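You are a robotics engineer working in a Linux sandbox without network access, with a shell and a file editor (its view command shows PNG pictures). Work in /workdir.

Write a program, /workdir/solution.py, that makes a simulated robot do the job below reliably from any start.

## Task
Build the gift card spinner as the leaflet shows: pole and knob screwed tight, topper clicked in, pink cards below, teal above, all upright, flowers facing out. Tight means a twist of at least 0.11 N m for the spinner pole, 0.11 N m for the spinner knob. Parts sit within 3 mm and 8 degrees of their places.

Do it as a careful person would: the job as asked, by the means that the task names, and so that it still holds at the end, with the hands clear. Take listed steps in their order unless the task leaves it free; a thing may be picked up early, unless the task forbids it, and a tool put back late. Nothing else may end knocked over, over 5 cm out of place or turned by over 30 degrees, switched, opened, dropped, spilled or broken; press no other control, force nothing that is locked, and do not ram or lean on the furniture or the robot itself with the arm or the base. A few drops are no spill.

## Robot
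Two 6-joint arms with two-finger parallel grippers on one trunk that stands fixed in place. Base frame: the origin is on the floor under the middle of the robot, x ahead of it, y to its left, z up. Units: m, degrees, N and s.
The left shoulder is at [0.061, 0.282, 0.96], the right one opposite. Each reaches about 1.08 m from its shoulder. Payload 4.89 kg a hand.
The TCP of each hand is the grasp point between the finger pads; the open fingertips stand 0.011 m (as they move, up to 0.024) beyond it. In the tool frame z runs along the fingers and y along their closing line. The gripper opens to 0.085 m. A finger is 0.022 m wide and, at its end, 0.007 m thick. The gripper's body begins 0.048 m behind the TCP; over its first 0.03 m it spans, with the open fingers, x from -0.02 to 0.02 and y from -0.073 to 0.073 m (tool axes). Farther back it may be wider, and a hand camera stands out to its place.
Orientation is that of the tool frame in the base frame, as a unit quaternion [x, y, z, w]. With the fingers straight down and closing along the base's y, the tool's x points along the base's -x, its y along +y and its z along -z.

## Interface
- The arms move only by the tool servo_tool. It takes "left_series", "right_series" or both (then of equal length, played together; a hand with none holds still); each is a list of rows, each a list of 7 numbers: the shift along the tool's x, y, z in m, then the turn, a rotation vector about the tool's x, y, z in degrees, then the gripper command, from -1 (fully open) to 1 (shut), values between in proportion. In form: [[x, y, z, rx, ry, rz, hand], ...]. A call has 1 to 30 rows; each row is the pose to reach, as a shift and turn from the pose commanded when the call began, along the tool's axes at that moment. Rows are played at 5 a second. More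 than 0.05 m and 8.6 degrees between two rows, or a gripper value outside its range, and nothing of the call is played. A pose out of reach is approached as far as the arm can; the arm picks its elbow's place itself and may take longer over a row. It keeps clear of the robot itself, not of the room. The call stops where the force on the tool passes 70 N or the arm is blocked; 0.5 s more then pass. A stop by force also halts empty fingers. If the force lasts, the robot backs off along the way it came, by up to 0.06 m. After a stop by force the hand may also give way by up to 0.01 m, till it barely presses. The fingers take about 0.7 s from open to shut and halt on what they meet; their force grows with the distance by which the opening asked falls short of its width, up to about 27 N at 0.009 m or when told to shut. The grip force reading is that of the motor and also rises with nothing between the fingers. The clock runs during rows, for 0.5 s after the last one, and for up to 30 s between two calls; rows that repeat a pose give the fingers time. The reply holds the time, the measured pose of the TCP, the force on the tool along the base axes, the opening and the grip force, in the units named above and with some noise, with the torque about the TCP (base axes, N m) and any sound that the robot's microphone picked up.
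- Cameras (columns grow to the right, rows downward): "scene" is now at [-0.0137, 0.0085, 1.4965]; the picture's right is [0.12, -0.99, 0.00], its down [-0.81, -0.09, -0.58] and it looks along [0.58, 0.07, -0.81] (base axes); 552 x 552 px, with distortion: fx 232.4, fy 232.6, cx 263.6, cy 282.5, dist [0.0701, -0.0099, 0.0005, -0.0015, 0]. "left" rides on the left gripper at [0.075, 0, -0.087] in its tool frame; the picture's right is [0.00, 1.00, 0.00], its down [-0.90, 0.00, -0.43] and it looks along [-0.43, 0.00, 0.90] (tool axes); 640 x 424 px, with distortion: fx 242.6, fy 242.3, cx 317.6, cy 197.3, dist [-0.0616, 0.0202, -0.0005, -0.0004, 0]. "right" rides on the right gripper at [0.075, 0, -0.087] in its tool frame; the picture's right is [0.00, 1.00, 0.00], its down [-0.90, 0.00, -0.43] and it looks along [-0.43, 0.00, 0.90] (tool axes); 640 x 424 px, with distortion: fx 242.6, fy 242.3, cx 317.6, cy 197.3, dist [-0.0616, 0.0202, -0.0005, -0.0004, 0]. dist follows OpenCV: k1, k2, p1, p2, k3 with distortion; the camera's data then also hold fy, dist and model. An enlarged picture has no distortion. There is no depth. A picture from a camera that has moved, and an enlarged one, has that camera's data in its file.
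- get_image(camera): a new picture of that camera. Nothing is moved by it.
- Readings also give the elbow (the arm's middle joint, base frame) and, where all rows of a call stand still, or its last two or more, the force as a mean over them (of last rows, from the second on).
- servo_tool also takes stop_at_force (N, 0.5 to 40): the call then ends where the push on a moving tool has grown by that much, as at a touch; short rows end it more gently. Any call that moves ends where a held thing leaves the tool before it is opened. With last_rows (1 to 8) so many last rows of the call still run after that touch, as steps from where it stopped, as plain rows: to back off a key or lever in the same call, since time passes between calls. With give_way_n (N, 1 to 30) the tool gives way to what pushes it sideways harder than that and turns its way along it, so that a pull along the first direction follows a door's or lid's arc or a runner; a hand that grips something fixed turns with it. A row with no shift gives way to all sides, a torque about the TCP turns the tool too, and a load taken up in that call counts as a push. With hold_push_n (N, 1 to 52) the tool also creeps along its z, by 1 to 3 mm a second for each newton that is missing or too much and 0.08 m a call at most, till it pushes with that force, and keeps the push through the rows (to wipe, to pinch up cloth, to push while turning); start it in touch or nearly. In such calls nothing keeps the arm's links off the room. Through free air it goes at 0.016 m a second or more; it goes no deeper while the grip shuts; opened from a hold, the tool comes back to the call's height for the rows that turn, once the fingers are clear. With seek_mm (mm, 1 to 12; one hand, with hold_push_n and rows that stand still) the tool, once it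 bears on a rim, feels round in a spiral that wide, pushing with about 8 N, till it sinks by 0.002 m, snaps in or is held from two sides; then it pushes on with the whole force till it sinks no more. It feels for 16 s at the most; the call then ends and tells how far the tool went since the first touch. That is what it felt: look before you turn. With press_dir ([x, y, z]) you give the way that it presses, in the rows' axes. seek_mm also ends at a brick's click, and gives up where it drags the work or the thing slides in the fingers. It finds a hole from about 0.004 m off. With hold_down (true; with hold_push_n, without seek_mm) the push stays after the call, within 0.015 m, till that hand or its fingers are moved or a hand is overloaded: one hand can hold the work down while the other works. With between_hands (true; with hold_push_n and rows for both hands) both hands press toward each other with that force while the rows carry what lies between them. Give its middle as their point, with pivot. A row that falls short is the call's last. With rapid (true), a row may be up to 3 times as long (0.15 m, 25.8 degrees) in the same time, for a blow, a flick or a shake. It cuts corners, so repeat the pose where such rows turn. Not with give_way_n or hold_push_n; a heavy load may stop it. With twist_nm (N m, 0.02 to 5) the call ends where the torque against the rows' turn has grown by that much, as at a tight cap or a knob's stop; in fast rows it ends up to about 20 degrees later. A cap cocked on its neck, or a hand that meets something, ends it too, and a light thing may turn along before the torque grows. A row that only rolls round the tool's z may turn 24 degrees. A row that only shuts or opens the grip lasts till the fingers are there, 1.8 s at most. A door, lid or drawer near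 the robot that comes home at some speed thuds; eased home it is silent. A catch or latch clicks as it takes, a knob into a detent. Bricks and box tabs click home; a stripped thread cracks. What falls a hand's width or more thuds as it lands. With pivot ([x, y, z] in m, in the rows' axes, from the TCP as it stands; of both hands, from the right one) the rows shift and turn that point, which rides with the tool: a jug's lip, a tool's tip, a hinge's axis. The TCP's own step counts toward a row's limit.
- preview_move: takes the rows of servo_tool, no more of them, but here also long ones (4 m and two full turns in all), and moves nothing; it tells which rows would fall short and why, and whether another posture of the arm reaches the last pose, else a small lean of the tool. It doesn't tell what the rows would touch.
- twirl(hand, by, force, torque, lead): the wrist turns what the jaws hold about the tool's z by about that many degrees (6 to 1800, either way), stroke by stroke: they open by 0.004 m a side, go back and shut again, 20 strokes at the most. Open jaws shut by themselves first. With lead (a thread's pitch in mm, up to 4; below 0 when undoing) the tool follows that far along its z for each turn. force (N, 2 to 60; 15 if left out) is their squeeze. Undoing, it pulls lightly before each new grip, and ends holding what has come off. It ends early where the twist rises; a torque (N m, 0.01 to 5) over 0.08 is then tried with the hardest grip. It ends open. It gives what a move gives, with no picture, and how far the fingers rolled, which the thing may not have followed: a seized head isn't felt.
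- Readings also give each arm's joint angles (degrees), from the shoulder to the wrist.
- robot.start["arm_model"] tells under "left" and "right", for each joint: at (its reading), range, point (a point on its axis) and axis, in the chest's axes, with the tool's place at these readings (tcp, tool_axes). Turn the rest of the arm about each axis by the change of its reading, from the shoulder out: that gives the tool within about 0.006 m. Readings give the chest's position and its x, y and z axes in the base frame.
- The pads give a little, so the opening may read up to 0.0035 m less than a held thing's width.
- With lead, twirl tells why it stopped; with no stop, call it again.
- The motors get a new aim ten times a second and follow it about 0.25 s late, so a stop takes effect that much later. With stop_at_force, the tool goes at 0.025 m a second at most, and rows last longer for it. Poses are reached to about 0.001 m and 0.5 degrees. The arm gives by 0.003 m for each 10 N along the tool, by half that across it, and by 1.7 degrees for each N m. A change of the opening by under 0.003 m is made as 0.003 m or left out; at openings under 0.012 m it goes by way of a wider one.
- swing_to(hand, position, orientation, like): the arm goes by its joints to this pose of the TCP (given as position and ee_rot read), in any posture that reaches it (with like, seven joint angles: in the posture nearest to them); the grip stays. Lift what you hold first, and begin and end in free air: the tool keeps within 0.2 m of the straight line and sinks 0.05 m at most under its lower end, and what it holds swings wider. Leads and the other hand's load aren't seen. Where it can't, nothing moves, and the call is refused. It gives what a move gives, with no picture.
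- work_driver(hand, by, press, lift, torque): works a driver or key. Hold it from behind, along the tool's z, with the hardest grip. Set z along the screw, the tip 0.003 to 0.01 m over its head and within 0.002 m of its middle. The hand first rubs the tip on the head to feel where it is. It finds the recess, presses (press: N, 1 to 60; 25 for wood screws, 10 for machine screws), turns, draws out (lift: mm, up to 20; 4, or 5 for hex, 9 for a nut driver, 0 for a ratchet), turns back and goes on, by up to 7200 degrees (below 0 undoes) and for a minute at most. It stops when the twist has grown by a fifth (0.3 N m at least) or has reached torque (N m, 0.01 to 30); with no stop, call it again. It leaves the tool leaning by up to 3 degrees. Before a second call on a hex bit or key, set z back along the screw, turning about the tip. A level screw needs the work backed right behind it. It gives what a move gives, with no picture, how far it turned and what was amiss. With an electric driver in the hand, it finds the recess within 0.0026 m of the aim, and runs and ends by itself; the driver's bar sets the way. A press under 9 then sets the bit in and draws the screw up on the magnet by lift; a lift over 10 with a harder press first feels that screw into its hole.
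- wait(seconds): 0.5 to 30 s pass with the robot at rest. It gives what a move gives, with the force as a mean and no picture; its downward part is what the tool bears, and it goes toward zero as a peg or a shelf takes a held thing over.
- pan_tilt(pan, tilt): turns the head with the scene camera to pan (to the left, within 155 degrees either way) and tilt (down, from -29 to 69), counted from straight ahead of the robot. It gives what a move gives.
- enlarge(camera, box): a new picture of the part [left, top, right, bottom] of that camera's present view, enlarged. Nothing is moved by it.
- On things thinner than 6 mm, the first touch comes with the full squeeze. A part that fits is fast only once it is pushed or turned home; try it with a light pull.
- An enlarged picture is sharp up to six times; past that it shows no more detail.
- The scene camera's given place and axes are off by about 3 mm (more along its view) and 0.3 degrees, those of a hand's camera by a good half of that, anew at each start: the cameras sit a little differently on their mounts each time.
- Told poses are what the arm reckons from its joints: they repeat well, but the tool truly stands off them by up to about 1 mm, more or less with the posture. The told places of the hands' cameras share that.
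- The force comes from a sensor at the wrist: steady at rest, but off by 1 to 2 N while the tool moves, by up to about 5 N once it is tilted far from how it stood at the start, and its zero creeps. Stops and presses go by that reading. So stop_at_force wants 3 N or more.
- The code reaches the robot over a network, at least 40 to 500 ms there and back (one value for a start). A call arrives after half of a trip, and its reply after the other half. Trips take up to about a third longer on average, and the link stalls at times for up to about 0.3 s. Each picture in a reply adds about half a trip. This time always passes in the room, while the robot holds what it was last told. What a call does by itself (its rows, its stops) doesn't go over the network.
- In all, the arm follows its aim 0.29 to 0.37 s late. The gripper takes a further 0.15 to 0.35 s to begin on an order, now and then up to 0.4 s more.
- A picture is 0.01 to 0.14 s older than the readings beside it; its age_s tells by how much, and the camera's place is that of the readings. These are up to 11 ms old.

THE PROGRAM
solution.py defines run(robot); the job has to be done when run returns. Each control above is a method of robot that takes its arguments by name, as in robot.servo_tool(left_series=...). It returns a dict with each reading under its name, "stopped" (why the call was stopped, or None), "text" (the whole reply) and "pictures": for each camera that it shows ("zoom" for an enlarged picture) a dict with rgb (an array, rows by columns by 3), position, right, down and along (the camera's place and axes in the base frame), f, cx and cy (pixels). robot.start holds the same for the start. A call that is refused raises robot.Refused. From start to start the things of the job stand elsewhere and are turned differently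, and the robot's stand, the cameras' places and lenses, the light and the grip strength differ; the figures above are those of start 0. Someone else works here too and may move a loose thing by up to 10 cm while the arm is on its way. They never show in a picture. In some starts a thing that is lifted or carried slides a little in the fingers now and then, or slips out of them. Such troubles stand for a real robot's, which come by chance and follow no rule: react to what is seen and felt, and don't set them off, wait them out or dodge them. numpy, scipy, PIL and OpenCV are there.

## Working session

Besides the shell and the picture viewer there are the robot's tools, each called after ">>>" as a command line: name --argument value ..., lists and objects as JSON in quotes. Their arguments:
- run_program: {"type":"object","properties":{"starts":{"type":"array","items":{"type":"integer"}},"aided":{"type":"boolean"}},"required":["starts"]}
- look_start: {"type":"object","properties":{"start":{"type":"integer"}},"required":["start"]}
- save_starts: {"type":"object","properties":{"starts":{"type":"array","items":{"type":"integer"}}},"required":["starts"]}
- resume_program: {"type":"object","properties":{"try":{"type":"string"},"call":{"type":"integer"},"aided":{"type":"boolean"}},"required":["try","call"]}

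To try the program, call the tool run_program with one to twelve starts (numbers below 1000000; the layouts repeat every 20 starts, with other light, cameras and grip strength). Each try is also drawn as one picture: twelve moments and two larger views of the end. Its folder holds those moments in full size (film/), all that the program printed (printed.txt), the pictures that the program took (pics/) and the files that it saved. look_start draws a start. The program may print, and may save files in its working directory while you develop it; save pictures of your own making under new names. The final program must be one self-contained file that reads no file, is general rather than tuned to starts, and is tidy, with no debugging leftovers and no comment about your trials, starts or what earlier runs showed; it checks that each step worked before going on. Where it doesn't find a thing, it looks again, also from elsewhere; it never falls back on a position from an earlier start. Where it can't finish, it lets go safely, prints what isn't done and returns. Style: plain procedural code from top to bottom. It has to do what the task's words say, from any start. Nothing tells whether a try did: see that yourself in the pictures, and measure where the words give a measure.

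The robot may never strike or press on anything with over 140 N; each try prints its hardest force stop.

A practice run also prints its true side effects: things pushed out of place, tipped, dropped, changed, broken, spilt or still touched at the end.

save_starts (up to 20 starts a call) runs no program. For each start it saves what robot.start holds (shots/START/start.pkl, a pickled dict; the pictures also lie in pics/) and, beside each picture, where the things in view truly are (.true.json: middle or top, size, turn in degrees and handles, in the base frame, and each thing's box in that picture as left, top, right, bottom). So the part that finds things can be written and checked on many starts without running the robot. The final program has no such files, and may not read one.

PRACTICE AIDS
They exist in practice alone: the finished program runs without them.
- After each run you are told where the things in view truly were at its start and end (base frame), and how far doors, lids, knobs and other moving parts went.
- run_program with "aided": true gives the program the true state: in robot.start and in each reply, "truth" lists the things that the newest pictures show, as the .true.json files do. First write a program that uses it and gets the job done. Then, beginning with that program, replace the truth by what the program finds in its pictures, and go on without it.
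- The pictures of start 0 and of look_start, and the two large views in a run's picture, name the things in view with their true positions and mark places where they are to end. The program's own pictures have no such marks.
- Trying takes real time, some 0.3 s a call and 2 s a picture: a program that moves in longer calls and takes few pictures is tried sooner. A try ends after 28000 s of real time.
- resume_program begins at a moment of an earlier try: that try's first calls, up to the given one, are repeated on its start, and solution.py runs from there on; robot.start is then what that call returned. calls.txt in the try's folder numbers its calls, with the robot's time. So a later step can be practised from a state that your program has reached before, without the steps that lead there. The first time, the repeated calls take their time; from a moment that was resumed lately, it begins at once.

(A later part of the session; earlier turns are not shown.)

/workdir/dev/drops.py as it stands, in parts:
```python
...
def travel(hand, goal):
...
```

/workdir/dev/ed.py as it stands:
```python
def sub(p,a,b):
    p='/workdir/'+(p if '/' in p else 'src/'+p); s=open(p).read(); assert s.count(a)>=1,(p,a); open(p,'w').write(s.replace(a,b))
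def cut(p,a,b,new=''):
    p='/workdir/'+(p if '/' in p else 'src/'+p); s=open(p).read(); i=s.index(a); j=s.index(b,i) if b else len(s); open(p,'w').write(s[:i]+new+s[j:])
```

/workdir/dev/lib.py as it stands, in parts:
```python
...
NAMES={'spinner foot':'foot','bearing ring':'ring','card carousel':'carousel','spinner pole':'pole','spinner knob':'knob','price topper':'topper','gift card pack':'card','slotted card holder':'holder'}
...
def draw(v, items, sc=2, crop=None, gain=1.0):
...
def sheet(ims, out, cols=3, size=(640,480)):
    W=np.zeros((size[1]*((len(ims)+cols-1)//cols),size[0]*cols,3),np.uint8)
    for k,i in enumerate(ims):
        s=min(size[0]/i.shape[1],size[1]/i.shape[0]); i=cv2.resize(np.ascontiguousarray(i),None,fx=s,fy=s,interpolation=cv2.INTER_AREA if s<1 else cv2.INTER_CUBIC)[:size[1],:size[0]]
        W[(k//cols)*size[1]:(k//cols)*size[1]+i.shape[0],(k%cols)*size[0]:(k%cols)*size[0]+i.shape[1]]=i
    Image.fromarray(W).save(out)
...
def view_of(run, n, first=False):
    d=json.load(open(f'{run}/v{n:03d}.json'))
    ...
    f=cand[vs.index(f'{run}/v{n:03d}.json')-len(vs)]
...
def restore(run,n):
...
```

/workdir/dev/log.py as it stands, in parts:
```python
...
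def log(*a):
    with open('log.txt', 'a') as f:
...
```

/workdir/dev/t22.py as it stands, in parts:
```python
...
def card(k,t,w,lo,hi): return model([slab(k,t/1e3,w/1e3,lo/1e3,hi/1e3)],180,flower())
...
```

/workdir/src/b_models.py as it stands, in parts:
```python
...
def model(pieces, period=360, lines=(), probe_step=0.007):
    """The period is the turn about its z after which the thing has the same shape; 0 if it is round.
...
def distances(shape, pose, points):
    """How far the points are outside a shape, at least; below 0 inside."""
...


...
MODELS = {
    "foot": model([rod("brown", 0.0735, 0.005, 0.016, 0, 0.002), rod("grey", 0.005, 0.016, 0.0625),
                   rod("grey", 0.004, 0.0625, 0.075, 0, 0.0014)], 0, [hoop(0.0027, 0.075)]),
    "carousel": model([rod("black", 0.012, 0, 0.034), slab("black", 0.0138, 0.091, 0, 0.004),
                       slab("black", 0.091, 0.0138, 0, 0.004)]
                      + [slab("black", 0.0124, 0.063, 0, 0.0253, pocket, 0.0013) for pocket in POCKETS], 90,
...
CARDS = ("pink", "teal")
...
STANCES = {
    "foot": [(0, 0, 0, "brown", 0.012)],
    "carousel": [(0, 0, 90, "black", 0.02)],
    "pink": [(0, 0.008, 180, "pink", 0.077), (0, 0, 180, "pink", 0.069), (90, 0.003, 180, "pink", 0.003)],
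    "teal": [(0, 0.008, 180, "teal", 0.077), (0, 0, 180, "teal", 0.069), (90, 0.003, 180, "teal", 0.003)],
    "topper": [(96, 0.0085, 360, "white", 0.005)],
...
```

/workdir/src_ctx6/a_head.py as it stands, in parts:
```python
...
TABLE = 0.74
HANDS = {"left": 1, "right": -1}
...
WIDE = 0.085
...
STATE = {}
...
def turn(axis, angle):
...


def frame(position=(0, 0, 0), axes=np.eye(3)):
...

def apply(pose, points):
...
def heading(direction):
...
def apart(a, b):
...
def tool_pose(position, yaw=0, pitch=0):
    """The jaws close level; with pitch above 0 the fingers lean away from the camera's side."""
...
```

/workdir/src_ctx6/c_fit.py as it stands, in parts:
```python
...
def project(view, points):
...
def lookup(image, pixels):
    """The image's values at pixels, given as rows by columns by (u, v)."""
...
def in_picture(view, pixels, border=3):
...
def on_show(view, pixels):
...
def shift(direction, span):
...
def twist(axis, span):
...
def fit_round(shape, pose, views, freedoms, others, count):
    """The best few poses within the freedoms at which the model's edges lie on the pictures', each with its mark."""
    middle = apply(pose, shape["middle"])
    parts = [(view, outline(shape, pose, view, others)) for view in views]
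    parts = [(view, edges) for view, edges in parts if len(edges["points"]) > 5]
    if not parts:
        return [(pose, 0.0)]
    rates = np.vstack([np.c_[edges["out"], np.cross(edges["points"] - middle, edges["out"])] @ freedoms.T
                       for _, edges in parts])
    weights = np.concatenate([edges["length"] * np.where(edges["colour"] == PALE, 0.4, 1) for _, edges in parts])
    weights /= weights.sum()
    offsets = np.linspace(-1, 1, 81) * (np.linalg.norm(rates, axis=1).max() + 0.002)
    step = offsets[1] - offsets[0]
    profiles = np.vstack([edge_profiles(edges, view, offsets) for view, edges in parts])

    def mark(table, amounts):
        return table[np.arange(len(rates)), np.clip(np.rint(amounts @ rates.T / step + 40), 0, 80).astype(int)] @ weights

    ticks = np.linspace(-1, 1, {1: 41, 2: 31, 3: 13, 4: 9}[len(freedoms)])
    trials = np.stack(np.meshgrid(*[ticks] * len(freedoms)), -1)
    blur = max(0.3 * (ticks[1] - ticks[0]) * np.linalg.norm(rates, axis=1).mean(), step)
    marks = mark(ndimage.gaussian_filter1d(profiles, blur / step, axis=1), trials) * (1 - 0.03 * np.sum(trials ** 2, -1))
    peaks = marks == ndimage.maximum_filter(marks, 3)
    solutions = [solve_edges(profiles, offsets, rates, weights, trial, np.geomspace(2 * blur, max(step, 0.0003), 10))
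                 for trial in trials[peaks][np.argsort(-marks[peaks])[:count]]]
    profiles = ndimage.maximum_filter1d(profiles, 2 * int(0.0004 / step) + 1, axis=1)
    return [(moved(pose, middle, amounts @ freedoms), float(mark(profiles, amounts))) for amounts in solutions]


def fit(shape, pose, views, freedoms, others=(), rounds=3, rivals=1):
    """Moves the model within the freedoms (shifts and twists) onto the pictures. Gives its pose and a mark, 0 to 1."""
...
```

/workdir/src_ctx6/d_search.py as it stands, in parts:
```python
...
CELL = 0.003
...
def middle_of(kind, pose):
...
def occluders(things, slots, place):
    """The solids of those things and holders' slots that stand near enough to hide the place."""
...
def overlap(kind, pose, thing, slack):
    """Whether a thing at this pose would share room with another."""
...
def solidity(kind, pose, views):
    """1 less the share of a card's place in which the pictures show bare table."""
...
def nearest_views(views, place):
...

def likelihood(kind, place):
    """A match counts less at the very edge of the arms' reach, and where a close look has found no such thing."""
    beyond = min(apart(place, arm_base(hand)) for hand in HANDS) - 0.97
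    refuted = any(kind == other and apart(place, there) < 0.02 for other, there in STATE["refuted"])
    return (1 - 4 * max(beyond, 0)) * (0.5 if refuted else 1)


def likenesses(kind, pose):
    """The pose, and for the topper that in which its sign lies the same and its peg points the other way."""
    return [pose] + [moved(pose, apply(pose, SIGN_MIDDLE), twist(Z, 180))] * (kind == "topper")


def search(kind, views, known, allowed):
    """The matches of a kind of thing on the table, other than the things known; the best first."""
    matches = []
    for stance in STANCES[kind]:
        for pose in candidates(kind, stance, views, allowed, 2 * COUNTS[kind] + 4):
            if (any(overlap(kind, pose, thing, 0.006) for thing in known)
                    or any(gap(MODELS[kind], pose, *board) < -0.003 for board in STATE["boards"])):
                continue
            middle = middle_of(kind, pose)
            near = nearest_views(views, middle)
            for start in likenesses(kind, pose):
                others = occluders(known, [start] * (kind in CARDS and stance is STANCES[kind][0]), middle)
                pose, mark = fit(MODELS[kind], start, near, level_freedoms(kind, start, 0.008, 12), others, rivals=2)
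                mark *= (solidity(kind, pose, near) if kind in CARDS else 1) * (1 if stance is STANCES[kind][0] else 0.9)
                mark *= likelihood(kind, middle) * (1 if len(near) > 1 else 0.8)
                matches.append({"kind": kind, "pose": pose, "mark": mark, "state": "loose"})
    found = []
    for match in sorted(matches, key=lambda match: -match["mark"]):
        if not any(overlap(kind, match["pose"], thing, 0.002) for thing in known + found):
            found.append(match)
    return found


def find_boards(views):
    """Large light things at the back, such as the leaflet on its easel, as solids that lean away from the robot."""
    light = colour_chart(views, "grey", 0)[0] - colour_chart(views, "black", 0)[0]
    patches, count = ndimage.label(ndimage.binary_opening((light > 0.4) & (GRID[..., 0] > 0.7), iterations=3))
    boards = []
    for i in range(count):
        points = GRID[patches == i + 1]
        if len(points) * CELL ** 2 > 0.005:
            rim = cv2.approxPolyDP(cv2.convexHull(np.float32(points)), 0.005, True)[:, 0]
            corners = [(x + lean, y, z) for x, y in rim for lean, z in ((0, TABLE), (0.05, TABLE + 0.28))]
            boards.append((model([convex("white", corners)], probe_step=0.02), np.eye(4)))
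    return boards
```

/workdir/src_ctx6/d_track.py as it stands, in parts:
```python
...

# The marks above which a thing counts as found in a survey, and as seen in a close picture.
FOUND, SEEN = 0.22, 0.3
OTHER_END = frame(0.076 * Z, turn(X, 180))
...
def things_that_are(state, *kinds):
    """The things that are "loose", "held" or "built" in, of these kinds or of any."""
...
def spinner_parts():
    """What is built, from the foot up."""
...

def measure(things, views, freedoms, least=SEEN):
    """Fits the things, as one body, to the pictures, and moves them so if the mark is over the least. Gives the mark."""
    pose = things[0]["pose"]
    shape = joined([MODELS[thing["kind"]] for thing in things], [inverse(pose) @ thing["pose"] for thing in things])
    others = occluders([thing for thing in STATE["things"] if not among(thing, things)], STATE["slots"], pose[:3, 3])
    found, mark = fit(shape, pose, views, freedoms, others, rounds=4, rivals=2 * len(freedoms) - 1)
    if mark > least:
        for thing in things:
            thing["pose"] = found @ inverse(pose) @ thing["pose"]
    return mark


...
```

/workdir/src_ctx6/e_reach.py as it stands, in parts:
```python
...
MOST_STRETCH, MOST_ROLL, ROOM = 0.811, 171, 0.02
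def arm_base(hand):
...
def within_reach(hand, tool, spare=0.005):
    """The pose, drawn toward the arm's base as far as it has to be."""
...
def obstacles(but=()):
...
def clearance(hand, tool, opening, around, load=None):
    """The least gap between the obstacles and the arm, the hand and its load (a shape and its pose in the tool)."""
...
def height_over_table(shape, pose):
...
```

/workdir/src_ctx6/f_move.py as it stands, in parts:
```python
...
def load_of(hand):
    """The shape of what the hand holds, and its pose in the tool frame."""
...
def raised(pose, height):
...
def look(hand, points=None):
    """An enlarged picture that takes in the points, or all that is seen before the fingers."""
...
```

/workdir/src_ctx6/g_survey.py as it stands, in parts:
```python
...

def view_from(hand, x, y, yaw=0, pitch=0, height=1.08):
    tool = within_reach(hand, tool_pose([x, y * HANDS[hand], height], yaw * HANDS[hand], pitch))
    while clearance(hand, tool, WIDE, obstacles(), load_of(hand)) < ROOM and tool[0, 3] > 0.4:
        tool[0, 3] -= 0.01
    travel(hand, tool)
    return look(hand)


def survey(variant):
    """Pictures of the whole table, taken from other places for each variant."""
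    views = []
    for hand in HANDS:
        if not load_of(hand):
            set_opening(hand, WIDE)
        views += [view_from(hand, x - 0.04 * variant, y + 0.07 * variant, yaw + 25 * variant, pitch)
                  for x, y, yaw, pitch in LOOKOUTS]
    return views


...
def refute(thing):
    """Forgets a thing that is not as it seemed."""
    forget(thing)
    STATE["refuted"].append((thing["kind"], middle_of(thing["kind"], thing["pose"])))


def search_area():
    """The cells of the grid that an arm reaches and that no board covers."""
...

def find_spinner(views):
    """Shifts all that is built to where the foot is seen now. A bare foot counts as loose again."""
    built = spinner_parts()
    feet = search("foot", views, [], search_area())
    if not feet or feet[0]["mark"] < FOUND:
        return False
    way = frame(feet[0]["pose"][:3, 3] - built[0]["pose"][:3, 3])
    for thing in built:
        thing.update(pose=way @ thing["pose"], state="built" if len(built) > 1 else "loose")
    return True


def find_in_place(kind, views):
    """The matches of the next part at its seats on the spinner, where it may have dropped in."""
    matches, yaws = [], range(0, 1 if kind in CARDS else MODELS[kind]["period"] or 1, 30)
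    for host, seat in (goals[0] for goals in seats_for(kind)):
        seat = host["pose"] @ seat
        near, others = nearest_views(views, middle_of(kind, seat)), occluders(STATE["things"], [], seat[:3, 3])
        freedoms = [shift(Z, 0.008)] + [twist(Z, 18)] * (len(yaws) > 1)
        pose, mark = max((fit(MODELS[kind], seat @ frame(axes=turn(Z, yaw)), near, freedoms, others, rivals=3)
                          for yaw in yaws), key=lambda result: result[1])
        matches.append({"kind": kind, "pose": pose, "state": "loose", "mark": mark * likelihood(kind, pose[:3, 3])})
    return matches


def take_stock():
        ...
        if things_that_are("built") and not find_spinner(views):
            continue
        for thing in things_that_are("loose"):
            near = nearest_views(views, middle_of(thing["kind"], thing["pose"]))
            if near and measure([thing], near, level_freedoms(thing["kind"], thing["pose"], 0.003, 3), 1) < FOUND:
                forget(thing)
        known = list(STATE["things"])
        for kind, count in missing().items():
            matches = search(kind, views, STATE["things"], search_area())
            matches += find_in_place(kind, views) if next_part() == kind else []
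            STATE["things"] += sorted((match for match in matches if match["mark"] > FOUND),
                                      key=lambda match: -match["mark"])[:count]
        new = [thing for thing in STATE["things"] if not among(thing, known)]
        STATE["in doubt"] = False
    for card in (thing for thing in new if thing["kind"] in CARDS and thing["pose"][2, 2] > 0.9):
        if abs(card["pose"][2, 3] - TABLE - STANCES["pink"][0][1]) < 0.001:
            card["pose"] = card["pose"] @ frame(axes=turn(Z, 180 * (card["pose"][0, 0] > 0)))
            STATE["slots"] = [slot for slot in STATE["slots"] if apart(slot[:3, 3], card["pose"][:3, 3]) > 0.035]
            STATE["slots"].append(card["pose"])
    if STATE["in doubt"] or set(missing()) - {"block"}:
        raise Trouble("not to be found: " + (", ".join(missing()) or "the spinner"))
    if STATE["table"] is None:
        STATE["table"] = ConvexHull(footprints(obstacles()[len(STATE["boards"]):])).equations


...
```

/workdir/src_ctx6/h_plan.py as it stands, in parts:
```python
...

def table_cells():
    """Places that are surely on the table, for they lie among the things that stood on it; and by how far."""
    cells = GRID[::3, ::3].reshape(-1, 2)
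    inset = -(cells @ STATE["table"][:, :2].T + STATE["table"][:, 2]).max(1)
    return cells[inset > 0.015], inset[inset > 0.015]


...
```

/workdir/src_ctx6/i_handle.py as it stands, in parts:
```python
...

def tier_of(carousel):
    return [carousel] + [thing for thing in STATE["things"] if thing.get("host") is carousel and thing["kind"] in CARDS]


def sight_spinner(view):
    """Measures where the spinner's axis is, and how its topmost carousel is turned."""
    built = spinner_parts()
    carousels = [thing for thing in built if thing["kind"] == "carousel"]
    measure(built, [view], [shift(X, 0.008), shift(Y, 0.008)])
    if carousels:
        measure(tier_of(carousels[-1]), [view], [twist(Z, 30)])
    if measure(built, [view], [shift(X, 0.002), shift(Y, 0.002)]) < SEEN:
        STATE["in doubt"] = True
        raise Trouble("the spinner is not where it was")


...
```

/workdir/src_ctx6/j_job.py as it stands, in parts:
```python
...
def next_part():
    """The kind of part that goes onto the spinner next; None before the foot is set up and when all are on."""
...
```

View /workdir/m.png

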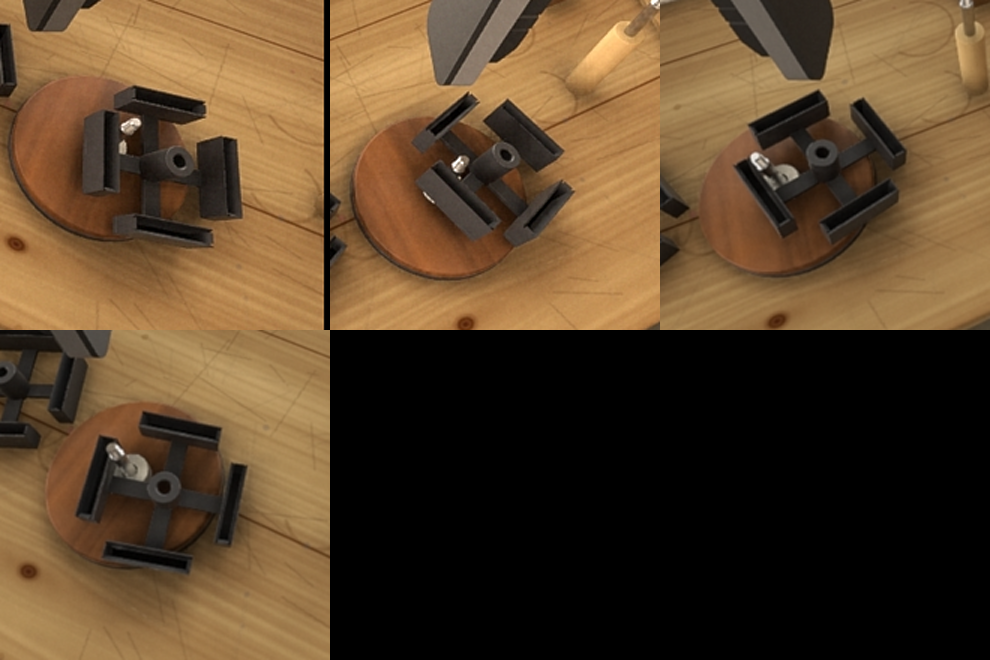

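```bash
cd /workdir && export OMP_NUM_THREADS=1 OPENBLAS_NUM_THREADS=1; python3 - <<'E'
exec(open('dev/ed.py').read())
sub('src/c_fit.py',"{1: 41, 2: 31, 3: 13, 4: 9}","{1: 41, 2: 31, 3: 13, 4: 9, 5: 7, 6: 5}")
cut('src/d_search.py','def likelihood(','def likenesses(','''def likelihood(kind, pose):
    """A match counts less at the very edge of the arms' reach, and each time that a close look has refuted it."""
    place = middle_of(kind, pose)
    beyond = min(apart(place, arm_base(hand)) for hand in HANDS) - 0.97
    refuted = sum(kind == other and np.linalg.norm(place - middle_of(kind, there)) < 0.02
                  and abs(pose[:3, 2] @ there[:3, 2]) > 0.97 for other, there in STATE["refuted"])
    return (1 - 4 * max(beyond, 0)) * 0.65 ** refuted


''')
sub('src/d_search.py','''    """The matches of a kind of thing on the table, other than the things known; the best first."""''','''    """The matches of a kind of thing that rests on the table, other than the things known."""''')
cut('src/d_search.py','''                mark *= (solidity''','def find_boards(','''                mark *= solidity(kind, pose, near) if kind in CARDS else 1
                mark *= (1 if stance is STANCES[kind][0] else 0.9) * (1 if len(near) > 1 else 0.8)
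                matches.append(match_at(kind, pose, mark))
    return matches


def match_at(kind, pose, mark):
    return {"kind": kind, "pose": pose, "mark": mark * likelihood(kind, pose), "state": "loose"}


def best_matches(matches, known, count):
    """The best matches that are good enough and share no room with each other or with the things known."""
    found = []
    for match in sorted(matches, key=lambda match: -match["mark"]):
        if match["mark"] > FOUND and not any(overlap(match["kind"], match["pose"], thing, 0.004)
                                             for thing in known + found):
            found.append(match)
    return found[:count]


def stray_chart(kind, views, points):
    """How much the views show a thing's colour at the points, where no known thing hides them or has that colour."""
    colour, bodies = STANCES[kind][-1][3], obstacles()[len(STATE["boards"]):]
    pieces = [(apply(pose, piece["corners"]), piece["colour"]) for shape, pose in bodies for piece in shape["pieces"]]
    total, count = np.zeros((2, *points.shape[:2]), np.float32)
    for view in views:
        eye, depths = view["pose"][:3, 3], np.full(view["image"].shape[:2], 9, np.float32)
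        far = [np.linalg.norm(corners - eye, axis=1).max() for corners, _ in pieces]
        for i in np.argsort(far)[::-1]:
            rim = cv2.convexHull(np.int32(project(view, pieces[i][0])))
            cv2.fillConvexPoly(depths, rim, 0 if pieces[i][1] == colour else far[i])
        pixels, depths = project(view, points), cv2.erode(depths, np.ones((7, 7)))
        seen = on_show(view, pixels) & (np.linalg.norm(points - eye, axis=2) < lookup(depths, pixels))
        total += seen * lookup(view["colours"][colour], pixels)
        count += seen
    return total / (count + 1)


def stray_place(kind, views):
    """The place on or over the table that shows most of a thing's colour, other than the known things."""
    cells = table_cells(-0.05)[0]
    points = np.array([np.c_[cells, np.full(len(cells), TABLE + height)] for height in np.arange(0.004, 0.24, 0.008)])
    chart, points = stray_chart(kind, views, points).ravel(), points.reshape(-1, 3)
    points, chart = points[chart >= 0.5 * chart.max()], chart[chart >= 0.5 * chart.max()]
    best = np.argsort(-chart)[:500]
    return points[best[np.argmax([chart[near] @ chart[near] ** 3
                                  for near in cKDTree(points).query_ball_point(points[best], 0.015)])]]


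def stray_poses(kind, views, place):
    """Poses at any angle round a place at which the thing's colour fills its shape and not the band round it.
    They are the best of many random poses, bettered by ever smaller random steps."""
    shape, rng, ticks = MODELS[kind], np.random.default_rng(0), CELL * np.arange(-40, 41)
    chart = stray_chart(kind, views, place + np.stack(np.meshgrid(ticks, ticks, ticks, indexing="ij"), -1)
                        .reshape(len(ticks), -1, 3)).reshape(3 * [len(ticks)])
    cloud = rng.uniform(shape["points"].min(0) - 0.012, shape["points"].max(0) + 0.012, (20000, 3))
    part = model([piece for piece in shape["pieces"] if piece["colour"] == STANCES[kind][-1][3]])
    outside = distances(part, np.eye(4), cloud)
    inside, band = cloud[outside < 0][:150], cloud[(outside > 0.004) & (outside < 0.012)][:250]

    def worth(axes, middles):
        points = np.einsum("...ij,kj->i...k", axes, np.vstack([inside, band]) - part["middle"])
        values = ndimage.map_coordinates(chart, (points + np.moveaxis(middles, -1, 0)[..., None]) / CELL + 40, order=1)
        return values[..., :len(inside)].mean(-1) - 0.7 * values[..., len(inside):].mean(-1)

    axes = Rotation.random(4000, rng).as_matrix()
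    middles = np.einsum("nij,nj->ni", axes, part["middle"] - rng.choice(inside, 4000))
    best = np.argsort(-worth(axes, middles))[:40]
    axes, middles = axes[best], middles[best]
    for size in np.geomspace(1, 0.1, 30):
        steps = size * rng.normal(size=(20, 40, 6)) * np.linspace(0, 1, 20)[:, None, None]
        axes = Rotation.from_rotvec(0.4 * steps[..., 3:].reshape(-1, 3)).as_matrix().reshape(20, 40, 3, 3) @ axes
        middles = middles + 0.012 * steps[..., :3]
        best = worth(axes, middles).argmax(0), np.arange(40)
        axes, middles = axes[best], middles[best]
    return [frame(place + middles[i] - axes[i] @ part["middle"], axes[i]) for i in np.argsort(-worth(axes, middles))[:8]]


def search_strays(kind, views, place):
    """The matches of a thing near a place where it may lean on others or lie on them."""
    shape, others, matches = MODELS[kind], occluders(STATE["things"], STATE["slots"], place), []
    for pose in stray_poses(kind, views, place):
        freedoms = [shift(axis, 0.005) for axis in (X, Y, Z)] + [twist(axis, 8) for axis in pose[:3, :3].T]
        pose, mark = fit(shape, pose, views, freedoms[:6 if shape["period"] else 5], others, rounds=4, rivals=2)
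        if not shape["period"]:
            pose = frame(pose[:3, 3], turn(Z, heading(pose[:3, 2])) @ turn(Y, np.degrees(np.arccos(pose[2, 2]))))
        if height_over_table(shape, pose) > -0.003:
            matches.append(match_at(kind, pose, 0.85 * mark))
    return matches


''')
sub('src/h_plan.py','''def table_cells():
    """Places that are surely on the table, for they lie among the things that stood on it; and by how far."""''','''def table_cells(margin=0.015):
    """Places that are on the table, for they lie by a margin among the things that stood on it; and by how far."""''')
sub('src/h_plan.py',"return cells[inset > 0.015], inset[inset > 0.015]","return cells[inset > margin], inset[inset > margin]")
sub('src/g_survey.py','''STATE["refuted"].append((thing["kind"], middle_of(thing["kind"], thing["pose"])))''','''STATE["refuted"].append((thing["kind"], thing["pose"]))''')
E
cat > dev/t23.py <<'E'
# t23.py run pkl kind views... : stray search on recorded views
exec(open('/workdir/dev/lib.py').read())
run,n,kind=sys.argv[1:4]; restore(run,int(n)); STATE['refuted']=[]
V=[view_of('runs/'+run,int(a)) for a in sys.argv[4:]]
t0=time.time(); place=stray_place(kind,V); print('place',place,'%.1fs'%(time.time()-t0))
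near=[v for v in V if in_picture(v,project(v,place),10)]
t0=time.time(); M=search_strays(kind,near,place); print('%.1fs'%(time.time()-t0),len(near))
for m in M: print(middle_of(kind,m['pose']),'tilt %.0f'%np.degrees(np.arccos(m['pose'][2,2])),'x %.0f'%heading(m['pose'][:3,0]),'%.2f'%m['mark'])
print({(tuple(t['centre']),t['tilt']) for v in V for t in v['truth'] if NAMES.get(t['name'])==('card' if kind in CARDS else kind) and apart(t['centre'],place)<.07})
b=max(M,key=lambda m:m['mark']); sheet([draw(v,[(kind,b['pose'])],2,40) for v in near[:4]],'m.png',4,(350,350))
E
python3 dev/t23.py 017_start43 118 carousel 122 124 126 129 131 135 137 139 142 144; ls runs/017_start45/s2[34]*.pkl; grep -h "search carousel" runs/017_start45/log.txt | sed -n 2p | cut -c1-100
```

```text
place [ 0.729 -0.102  0.768] 0.1s
14.7s 5
[ 0.7211 -0.053   0.7791] tilt 13 x -73 0.48
[ 0.7211 -0.053   0.7792] tilt 12 x -73 0.48
[ 0.7211 -0.053   0.7792] tilt 13 x -73 0.48
[ 0.7231 -0.0525  0.7794] tilt 13 x -73 0.50
[ 0.7231 -0.0525  0.7794] tilt 13 x -73 0.50
[ 0.7215 -0.0513  0.7711] tilt 168 x 106 0.42
[ 0.7211 -0.053   0.7791] tilt 13 x 107 0.48
[ 0.7211 -0.053   0.7791] tilt 13 x 107 0.48
{((0.722, -0.052, 0.78), 13)}
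runs/017_start45/s241.pkl
[267 721s]   search carousel [245, 247, 249, 252, 254, 258, 260, 262, 265, 267] [([0.736, -0.011, 0.
```

```bash
cd /workdir && export OMP_NUM_THREADS=1 OPENBLAS_NUM_THREADS=1; python3 dev/t23.py 017_start45 241 carousel 245 247 249 252 254 258 260 262 265 267
python3 - <<'E'
import re,glob,subprocess
# stray search on every recorded drop (flat landings as a sanity check)
for run in ('017_start47','017_start48','017_start52','017_start53'):
    L=open(f'runs/{run}/log.txt').read().split('\n'); S=sorted(int(f.split('/s')[-1][:-4]) for f in glob.glob(f'runs/{run}/s*.pkl'))
    for i,l in enumerate(L):
        m=re.match(r'\[(\d+) \d+s\] DROP (\w+)',l)
        if m and m[2]!='foot':
            s=next((x for x in L[i:] if f'search {m[2]} ' in x),None)
            if not s: continue
            vs=re.findall(r'\d+',s.split('] [')[0].split(m[2])[1]); n=min(k for k in S if k>int(m[1]))
            out=subprocess.run(['python3','dev/t23.py',run,str(n),m[2],*vs],capture_output=True,text=True); o=out.stdout.strip().split('\n')
            rows=sorted(o[2:-1],key=lambda r:r[-4:])[::-1]
            print(run,n,m[2],o[0],o[1],rows[:1],o[-1],out.stderr[-200:])
E
```

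```text
place [ 0.756 -0.057  0.768] 0.1s
34.2s 10
[ 0.7352 -0.0119  0.7576] tilt 180 x 115 0.47
[ 0.7352 -0.0119  0.7576] tilt 180 x -65 0.47
[ 0.7352 -0.0119  0.7577] tilt 180 x -65 0.47
[ 0.7352 -0.0119  0.7577] tilt 180 x -155 0.47
[ 0.7352 -0.0119  0.7576] tilt 180 x -65 0.47
[ 0.7352 -0.0119  0.7577] tilt 180 x -155 0.47
[ 0.7352 -0.0119  0.7577] tilt 180 x -65 0.47
[ 0.7352 -0.0119  0.7577] tilt 180 x -65 0.47
{((0.736, -0.012, 0.757), 180)}
017_start47 86 carousel place [ 0.612 -0.156  0.752] 0.1s 19.3s 6 ['[ 0.6182 -0.2023  0.7551] tilt 1 x -82 0.54'] {((0.617, -0.203, 0.757), 0)} 
017_start47 143 pole place [0.945 0.033 0.752] 0.1s 12.5s 8 [] set() kdir/dev/t23.py", line 10, in <module>
    b=max(M,key=lambda m:m['mark']); sheet([draw(v,[(kind,b['pose'])],2,40) for v in near[:4]],'m.png',4,(350,350))
ValueError: max() iterable argument is empty

017_start47 215 pink place [0.675 0.105 0.76 ] 0.2s 6.3s 7 ['[0.6876 0.1006 0.7771] tilt 180 x -97 0.63'] {((0.687, 0.1, 0.778), 0)} 
017_start47 316 pink place [ 0.702 -0.309  0.752] 0.1s 5.1s 5 ['[ 0.7266 -0.3149  0.743 ] tilt 89 x 133 0.69'] {((0.725, -0.315, 0.743), 90)} 
017_start48 146 pink place [ 0.729 -0.246  0.808] 0.1s 5.3s 6 ['[ 0.731  -0.257   0.7773] tilt 180 x -166 0.62'] {((0.73, -0.256, 0.778), 0)} 
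017_start48 231 pink place [ 0.684 -0.129  0.752] 0.1s 7.5s 9 ['[ 0.6742 -0.1297  0.7437] tilt 90 x 173 0.65'] {((0.674, -0.131, 0.743), 90)} 
017_start48 297 pink place [0.486 0.366 0.752] 0.1s 3.5s 3 ['[0.4708 0.39   0.7432] tilt 89 x 14 0.61'] {((0.47, 0.39, 0.743), 90)} 
017_start48 403 knob place [0.855 0.042 0.752] 0.1s 4.1s 10 ['[0.8563 0.0438 0.7571] tilt 0 x -137 0.52'] {((0.856, 0.044, 0.758), 180)} 
017_start52 235 knob place [ 0.702 -0.282  0.752] 0.1s 2.9s 6 ['[ 0.6995 -0.279   0.7563] tilt 0 x 177 0.57'] {((0.699, -0.279, 0.758), 0)} 
017_start52 276 knob place [ 0.711 -0.156  0.752] 0.1s 3.3s 9 ['[ 0.7139 -0.1518  0.7524] tilt 90 x -93 0.52'] {((0.713, -0.151, 0.754), 90)} 
017_start52 338 knob place [ 0.81  -0.165  0.752] 0.1s 3.1s 7 ['[ 0.8095 -0.1637  0.7517] tilt 90 x 89 0.53'] {((0.809, -0.164, 0.754), 90)} 
017_start52 380 knob place [ 0.765 -0.156  0.752] 0.1s 3.2s 7 ['[ 0.7684 -0.1535  0.752 ] tilt 89 x 108 0.57'] {((0.768, -0.154, 0.754), 90)} 
017_start53 119 pole place [ 0.693 -0.381  0.752] 0.1s 5.8s 5 [] set() kdir/dev/t23.py", line 10, in <module>
    b=max(M,key=lambda m:m['mark']); sheet([draw(v,[(kind,b['pose'])],2,40) for v in near[:4]],'m.png',4,(350,350))
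ValueError: max() iterable argument is empty

017_start53 309 knob place [0.648 0.231 0.752] 0.1s 3.5s 7 ['[0.654  0.2343 0.7542] tilt 91 x 22 0.58'] {((0.654, 0.235, 0.754), 90)} 
```

```bash
cd /workdir && export OMP_NUM_THREADS=1 OPENBLAS_NUM_THREADS=1; python3 - <<'E'
exec(open('dev/ed.py').read())
# --- stray search details
sub('src/d_search.py','''    colour, bodies = STANCES[kind][-1][3], obstacles()[len(STATE["boards"]):]
    pieces = [(apply(pose, piece["corners"]), piece["colour"]) for shape, pose in bodies for piece in shape["pieces"]]
''','''    colour, bodies = STANCES[kind][-1][3], obstacles()[len(STATE["boards"]):]
    alike = [colour] + {"grey": ["white", "black"], "white": ["grey"]}.get(colour, [])
    pieces = [(apply(pose, piece["corners"]), piece["colour"]) for shape, pose in bodies for piece in shape["pieces"]]
''')
sub('src/d_search.py',"0 if pieces[i][1] == colour else far[i]","0 if pieces[i][1] in alike else far[i]")
sub('src/d_search.py','''    cells = table_cells(-0.05)[0]
''','''    cells = table_cells(-0.04)[0]
    for board in STATE["boards"]:
        cells = cells[distances(*board, np.c_[cells, np.full(len(cells), TABLE)]) > 0.03]
''')
# --- survey
cut('src/g_survey.py','def view_from(','def survey(','''def view_from(hand, x, y, yaw=0, pitch=0):
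    tool = within_reach(hand, tool_pose([x, y * HANDS[hand], 1.08], yaw * HANDS[hand], pitch))
    while clearance(hand, tool, WIDE, obstacles(), load_of(hand)) < ROOM and tool[0, 3] > 0.4:
        tool[0, 3] -= 0.01
    travel(hand, tool)
    return look(hand)


def views_round(place):
    """Close pictures of a place from four sides."""
    hand, views = min(HANDS, key=lambda hand: apart(place, arm_base(hand)) + bool(load_of(hand))), []
    for yaw in heading(place - arm_base(hand)) + np.array([-125, -45, 45, 125]):
        tool = within_reach(hand, tool_pose(place, yaw, 12) @ frame(-0.13 * Z))
        while clearance(hand, tool, WIDE, obstacles(), load_of(hand)) < 1.2 * ROOM and tool[2, 3] < 1.1:
            tool = within_reach(hand, raised(tool, 0.01))
        travel(hand, tool)
        views.append(look(hand))
    return views


''')
cut('src/g_survey.py','def find_spinner(','def find_in_place(','''def find_spinner(views):
    """Shifts and turns what is built to where it is seen now. A bare foot that has been moved counts as loose again."""
    built = spinner_parts()
    feet = best_matches(search("foot", views, [], search_area()), [], 1)
    if not feet:
        return False
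    way = feet[0]["pose"][:3, 3] - built[0]["pose"][:3, 3]
    for thing in built:
        thing.update(pose=frame(way) @ thing["pose"],
                     state="loose" if len(built) == 1 and np.linalg.norm(way) > 0.02 else "built")
    for carousel in things_that_are("built", "carousel"):
        measure(tier_of(carousel), nearest_views(views, carousel["pose"][:3, 3]), [twist(Z, 45)])
    return True


''')
sub('src/g_survey.py','''        matches.append({"kind": kind, "pose": pose, "state": "loose", "mark": mark * likelihood(kind, pose[:3, 3])})
    return matches
''','''        matches.append(match_at(kind, pose, mark))
    return matches


def find(kind, count, views):
    """So many more things of a kind. One that has been lost and isn't plain to see at rest on the table or in its
    place is looked for from close by, at any angle."""
    matches = find_in_place(kind, views) if next_part() == kind else []
    found = best_matches(matches + search(kind, views, STATE["things"], search_area()), STATE["things"], count)
    if STATE["table"] is None or kind in ("foot", "block") or len(found) == count and found[-1]["mark"] > PLAIN:
        return found
    close = views_round(stray_place(kind, views))
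    views += close
    matches += search_strays(kind, close, stray_place(kind, views))
    return best_matches(matches + search(kind, views, STATE["things"], search_area()), STATE["things"], count)
''')
cut('src/g_survey.py','''            matches = search(kind, views, STATE["things"], search_area())
            matches += find_in''','''        new = [thing''','''            STATE["things"] += find(kind, count, views)
''')
sub('src/g_survey.py','''    for card in (thing for thing in new if thing["kind"] in CARDS and thing["pose"][2, 2] > 0.9):
        if abs(card["pose"][2, 3] - TABLE - STANCES["pink"][0][1]) < 0.001:
            card["pose"] = card["pose"] @ frame(axes=turn(Z, 180 * (card["pose"][0, 0] > 0)))
            STATE["slots"] = [slot for slot in STATE["slots"] if apart(slot[:3, 3], card["pose"][:3, 3]) > 0.035]
            STATE["slots"].append(card["pose"])
''','''    for card in filter(in_holder, new):
        card["pose"] = card["pose"] @ frame(axes=turn(Z, 180 * (card["pose"][0, 0] > 0)))
        note_slot(card)
''')
sub('src/d_track.py','''# The marks above which a thing counts as found in a survey, and as seen in a close picture.
FOUND, SEEN = 0.22, 0.3''','''# The marks above which a thing counts as found in a survey, as seen in a close picture, and as plain to see.
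FOUND, SEEN, PLAIN = 0.22, 0.3, 0.48''')
sub('src/d_track.py','''def measure(things''','''def tier_of(carousel):
    return [carousel] + [card for card in things_that_are("built", *CARDS) if card["host"] is carousel]


def in_holder(thing):
    return thing["kind"] in CARDS and np.allclose(thing["pose"][2, 2:], [1, TABLE + STANCES["pink"][0][1]], atol=1e-4)


def note_slot(card):
    """Notes that a holder has a slot where the card stands."""
    STATE["slots"] = [slot for slot in STATE["slots"] if apart(slot[:3, 3], card["pose"][:3, 3]) > 0.035]
    STATE["slots"].append(card["pose"])


def measure(things''')
cut('src/i_handle.py','def tier_of(','def sight_spinner(','')
E
grep -n "GRIPS" src/*.py | cut -c1-170
```

```text
src/h_plan.py:4:GRIPS = {"foot": (0.048, 0.01), "carousel": (0.027, 0.024), "pink": (0.066, 0.056), "teal": (0.066, 0.056),
src/h_plan.py:15:    return apply(tool, [(x, 0, finger_tip(GRIPS[kind][1])) for x in (-0.011, 0.011)])[:, 2].min()
src/h_plan.py:19:    height, width = GRIPS[kind]
src/h_plan.py:43:    room = min(clearance(hand, tool, GRIPS[kind][1] + SLACK, around), 0.03)
src/h_plan.py:54:    around, fingers = obstacles([thing]), hand_model(round(1000 * (GRIPS[kind][1] + SLACK)))
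src/i_handle.py:22:    kind, width = thing["kind"], GRIPS[thing["kind"]][1]
src/i_handle.py:42:    held = inverse(tool) @ moved(pose, apply(pose, GRIPS[kind][0] * Z), twist(Z, skew))
src/i_handle.py:127:    set_opening(hand, GRIPS[thing["kind"]][1] + SLACK)
src/i_handle.py:160:    set_opening(hand, GRIPS[thing["kind"]][1] + SLACK)
src/i_handle.py:181:    set_opening(hand, GRIPS[thing["kind"]][1] - 0.012)
src/j_job.py:56:            set_opening(way["hand"], GRIPS[kind][1] + SLACK)
src/j_job.py:71:            if thing["hand"] == hand and abs(width_of(hand) - GRIPS[thing["kind"]][1]) > 0.006:
```

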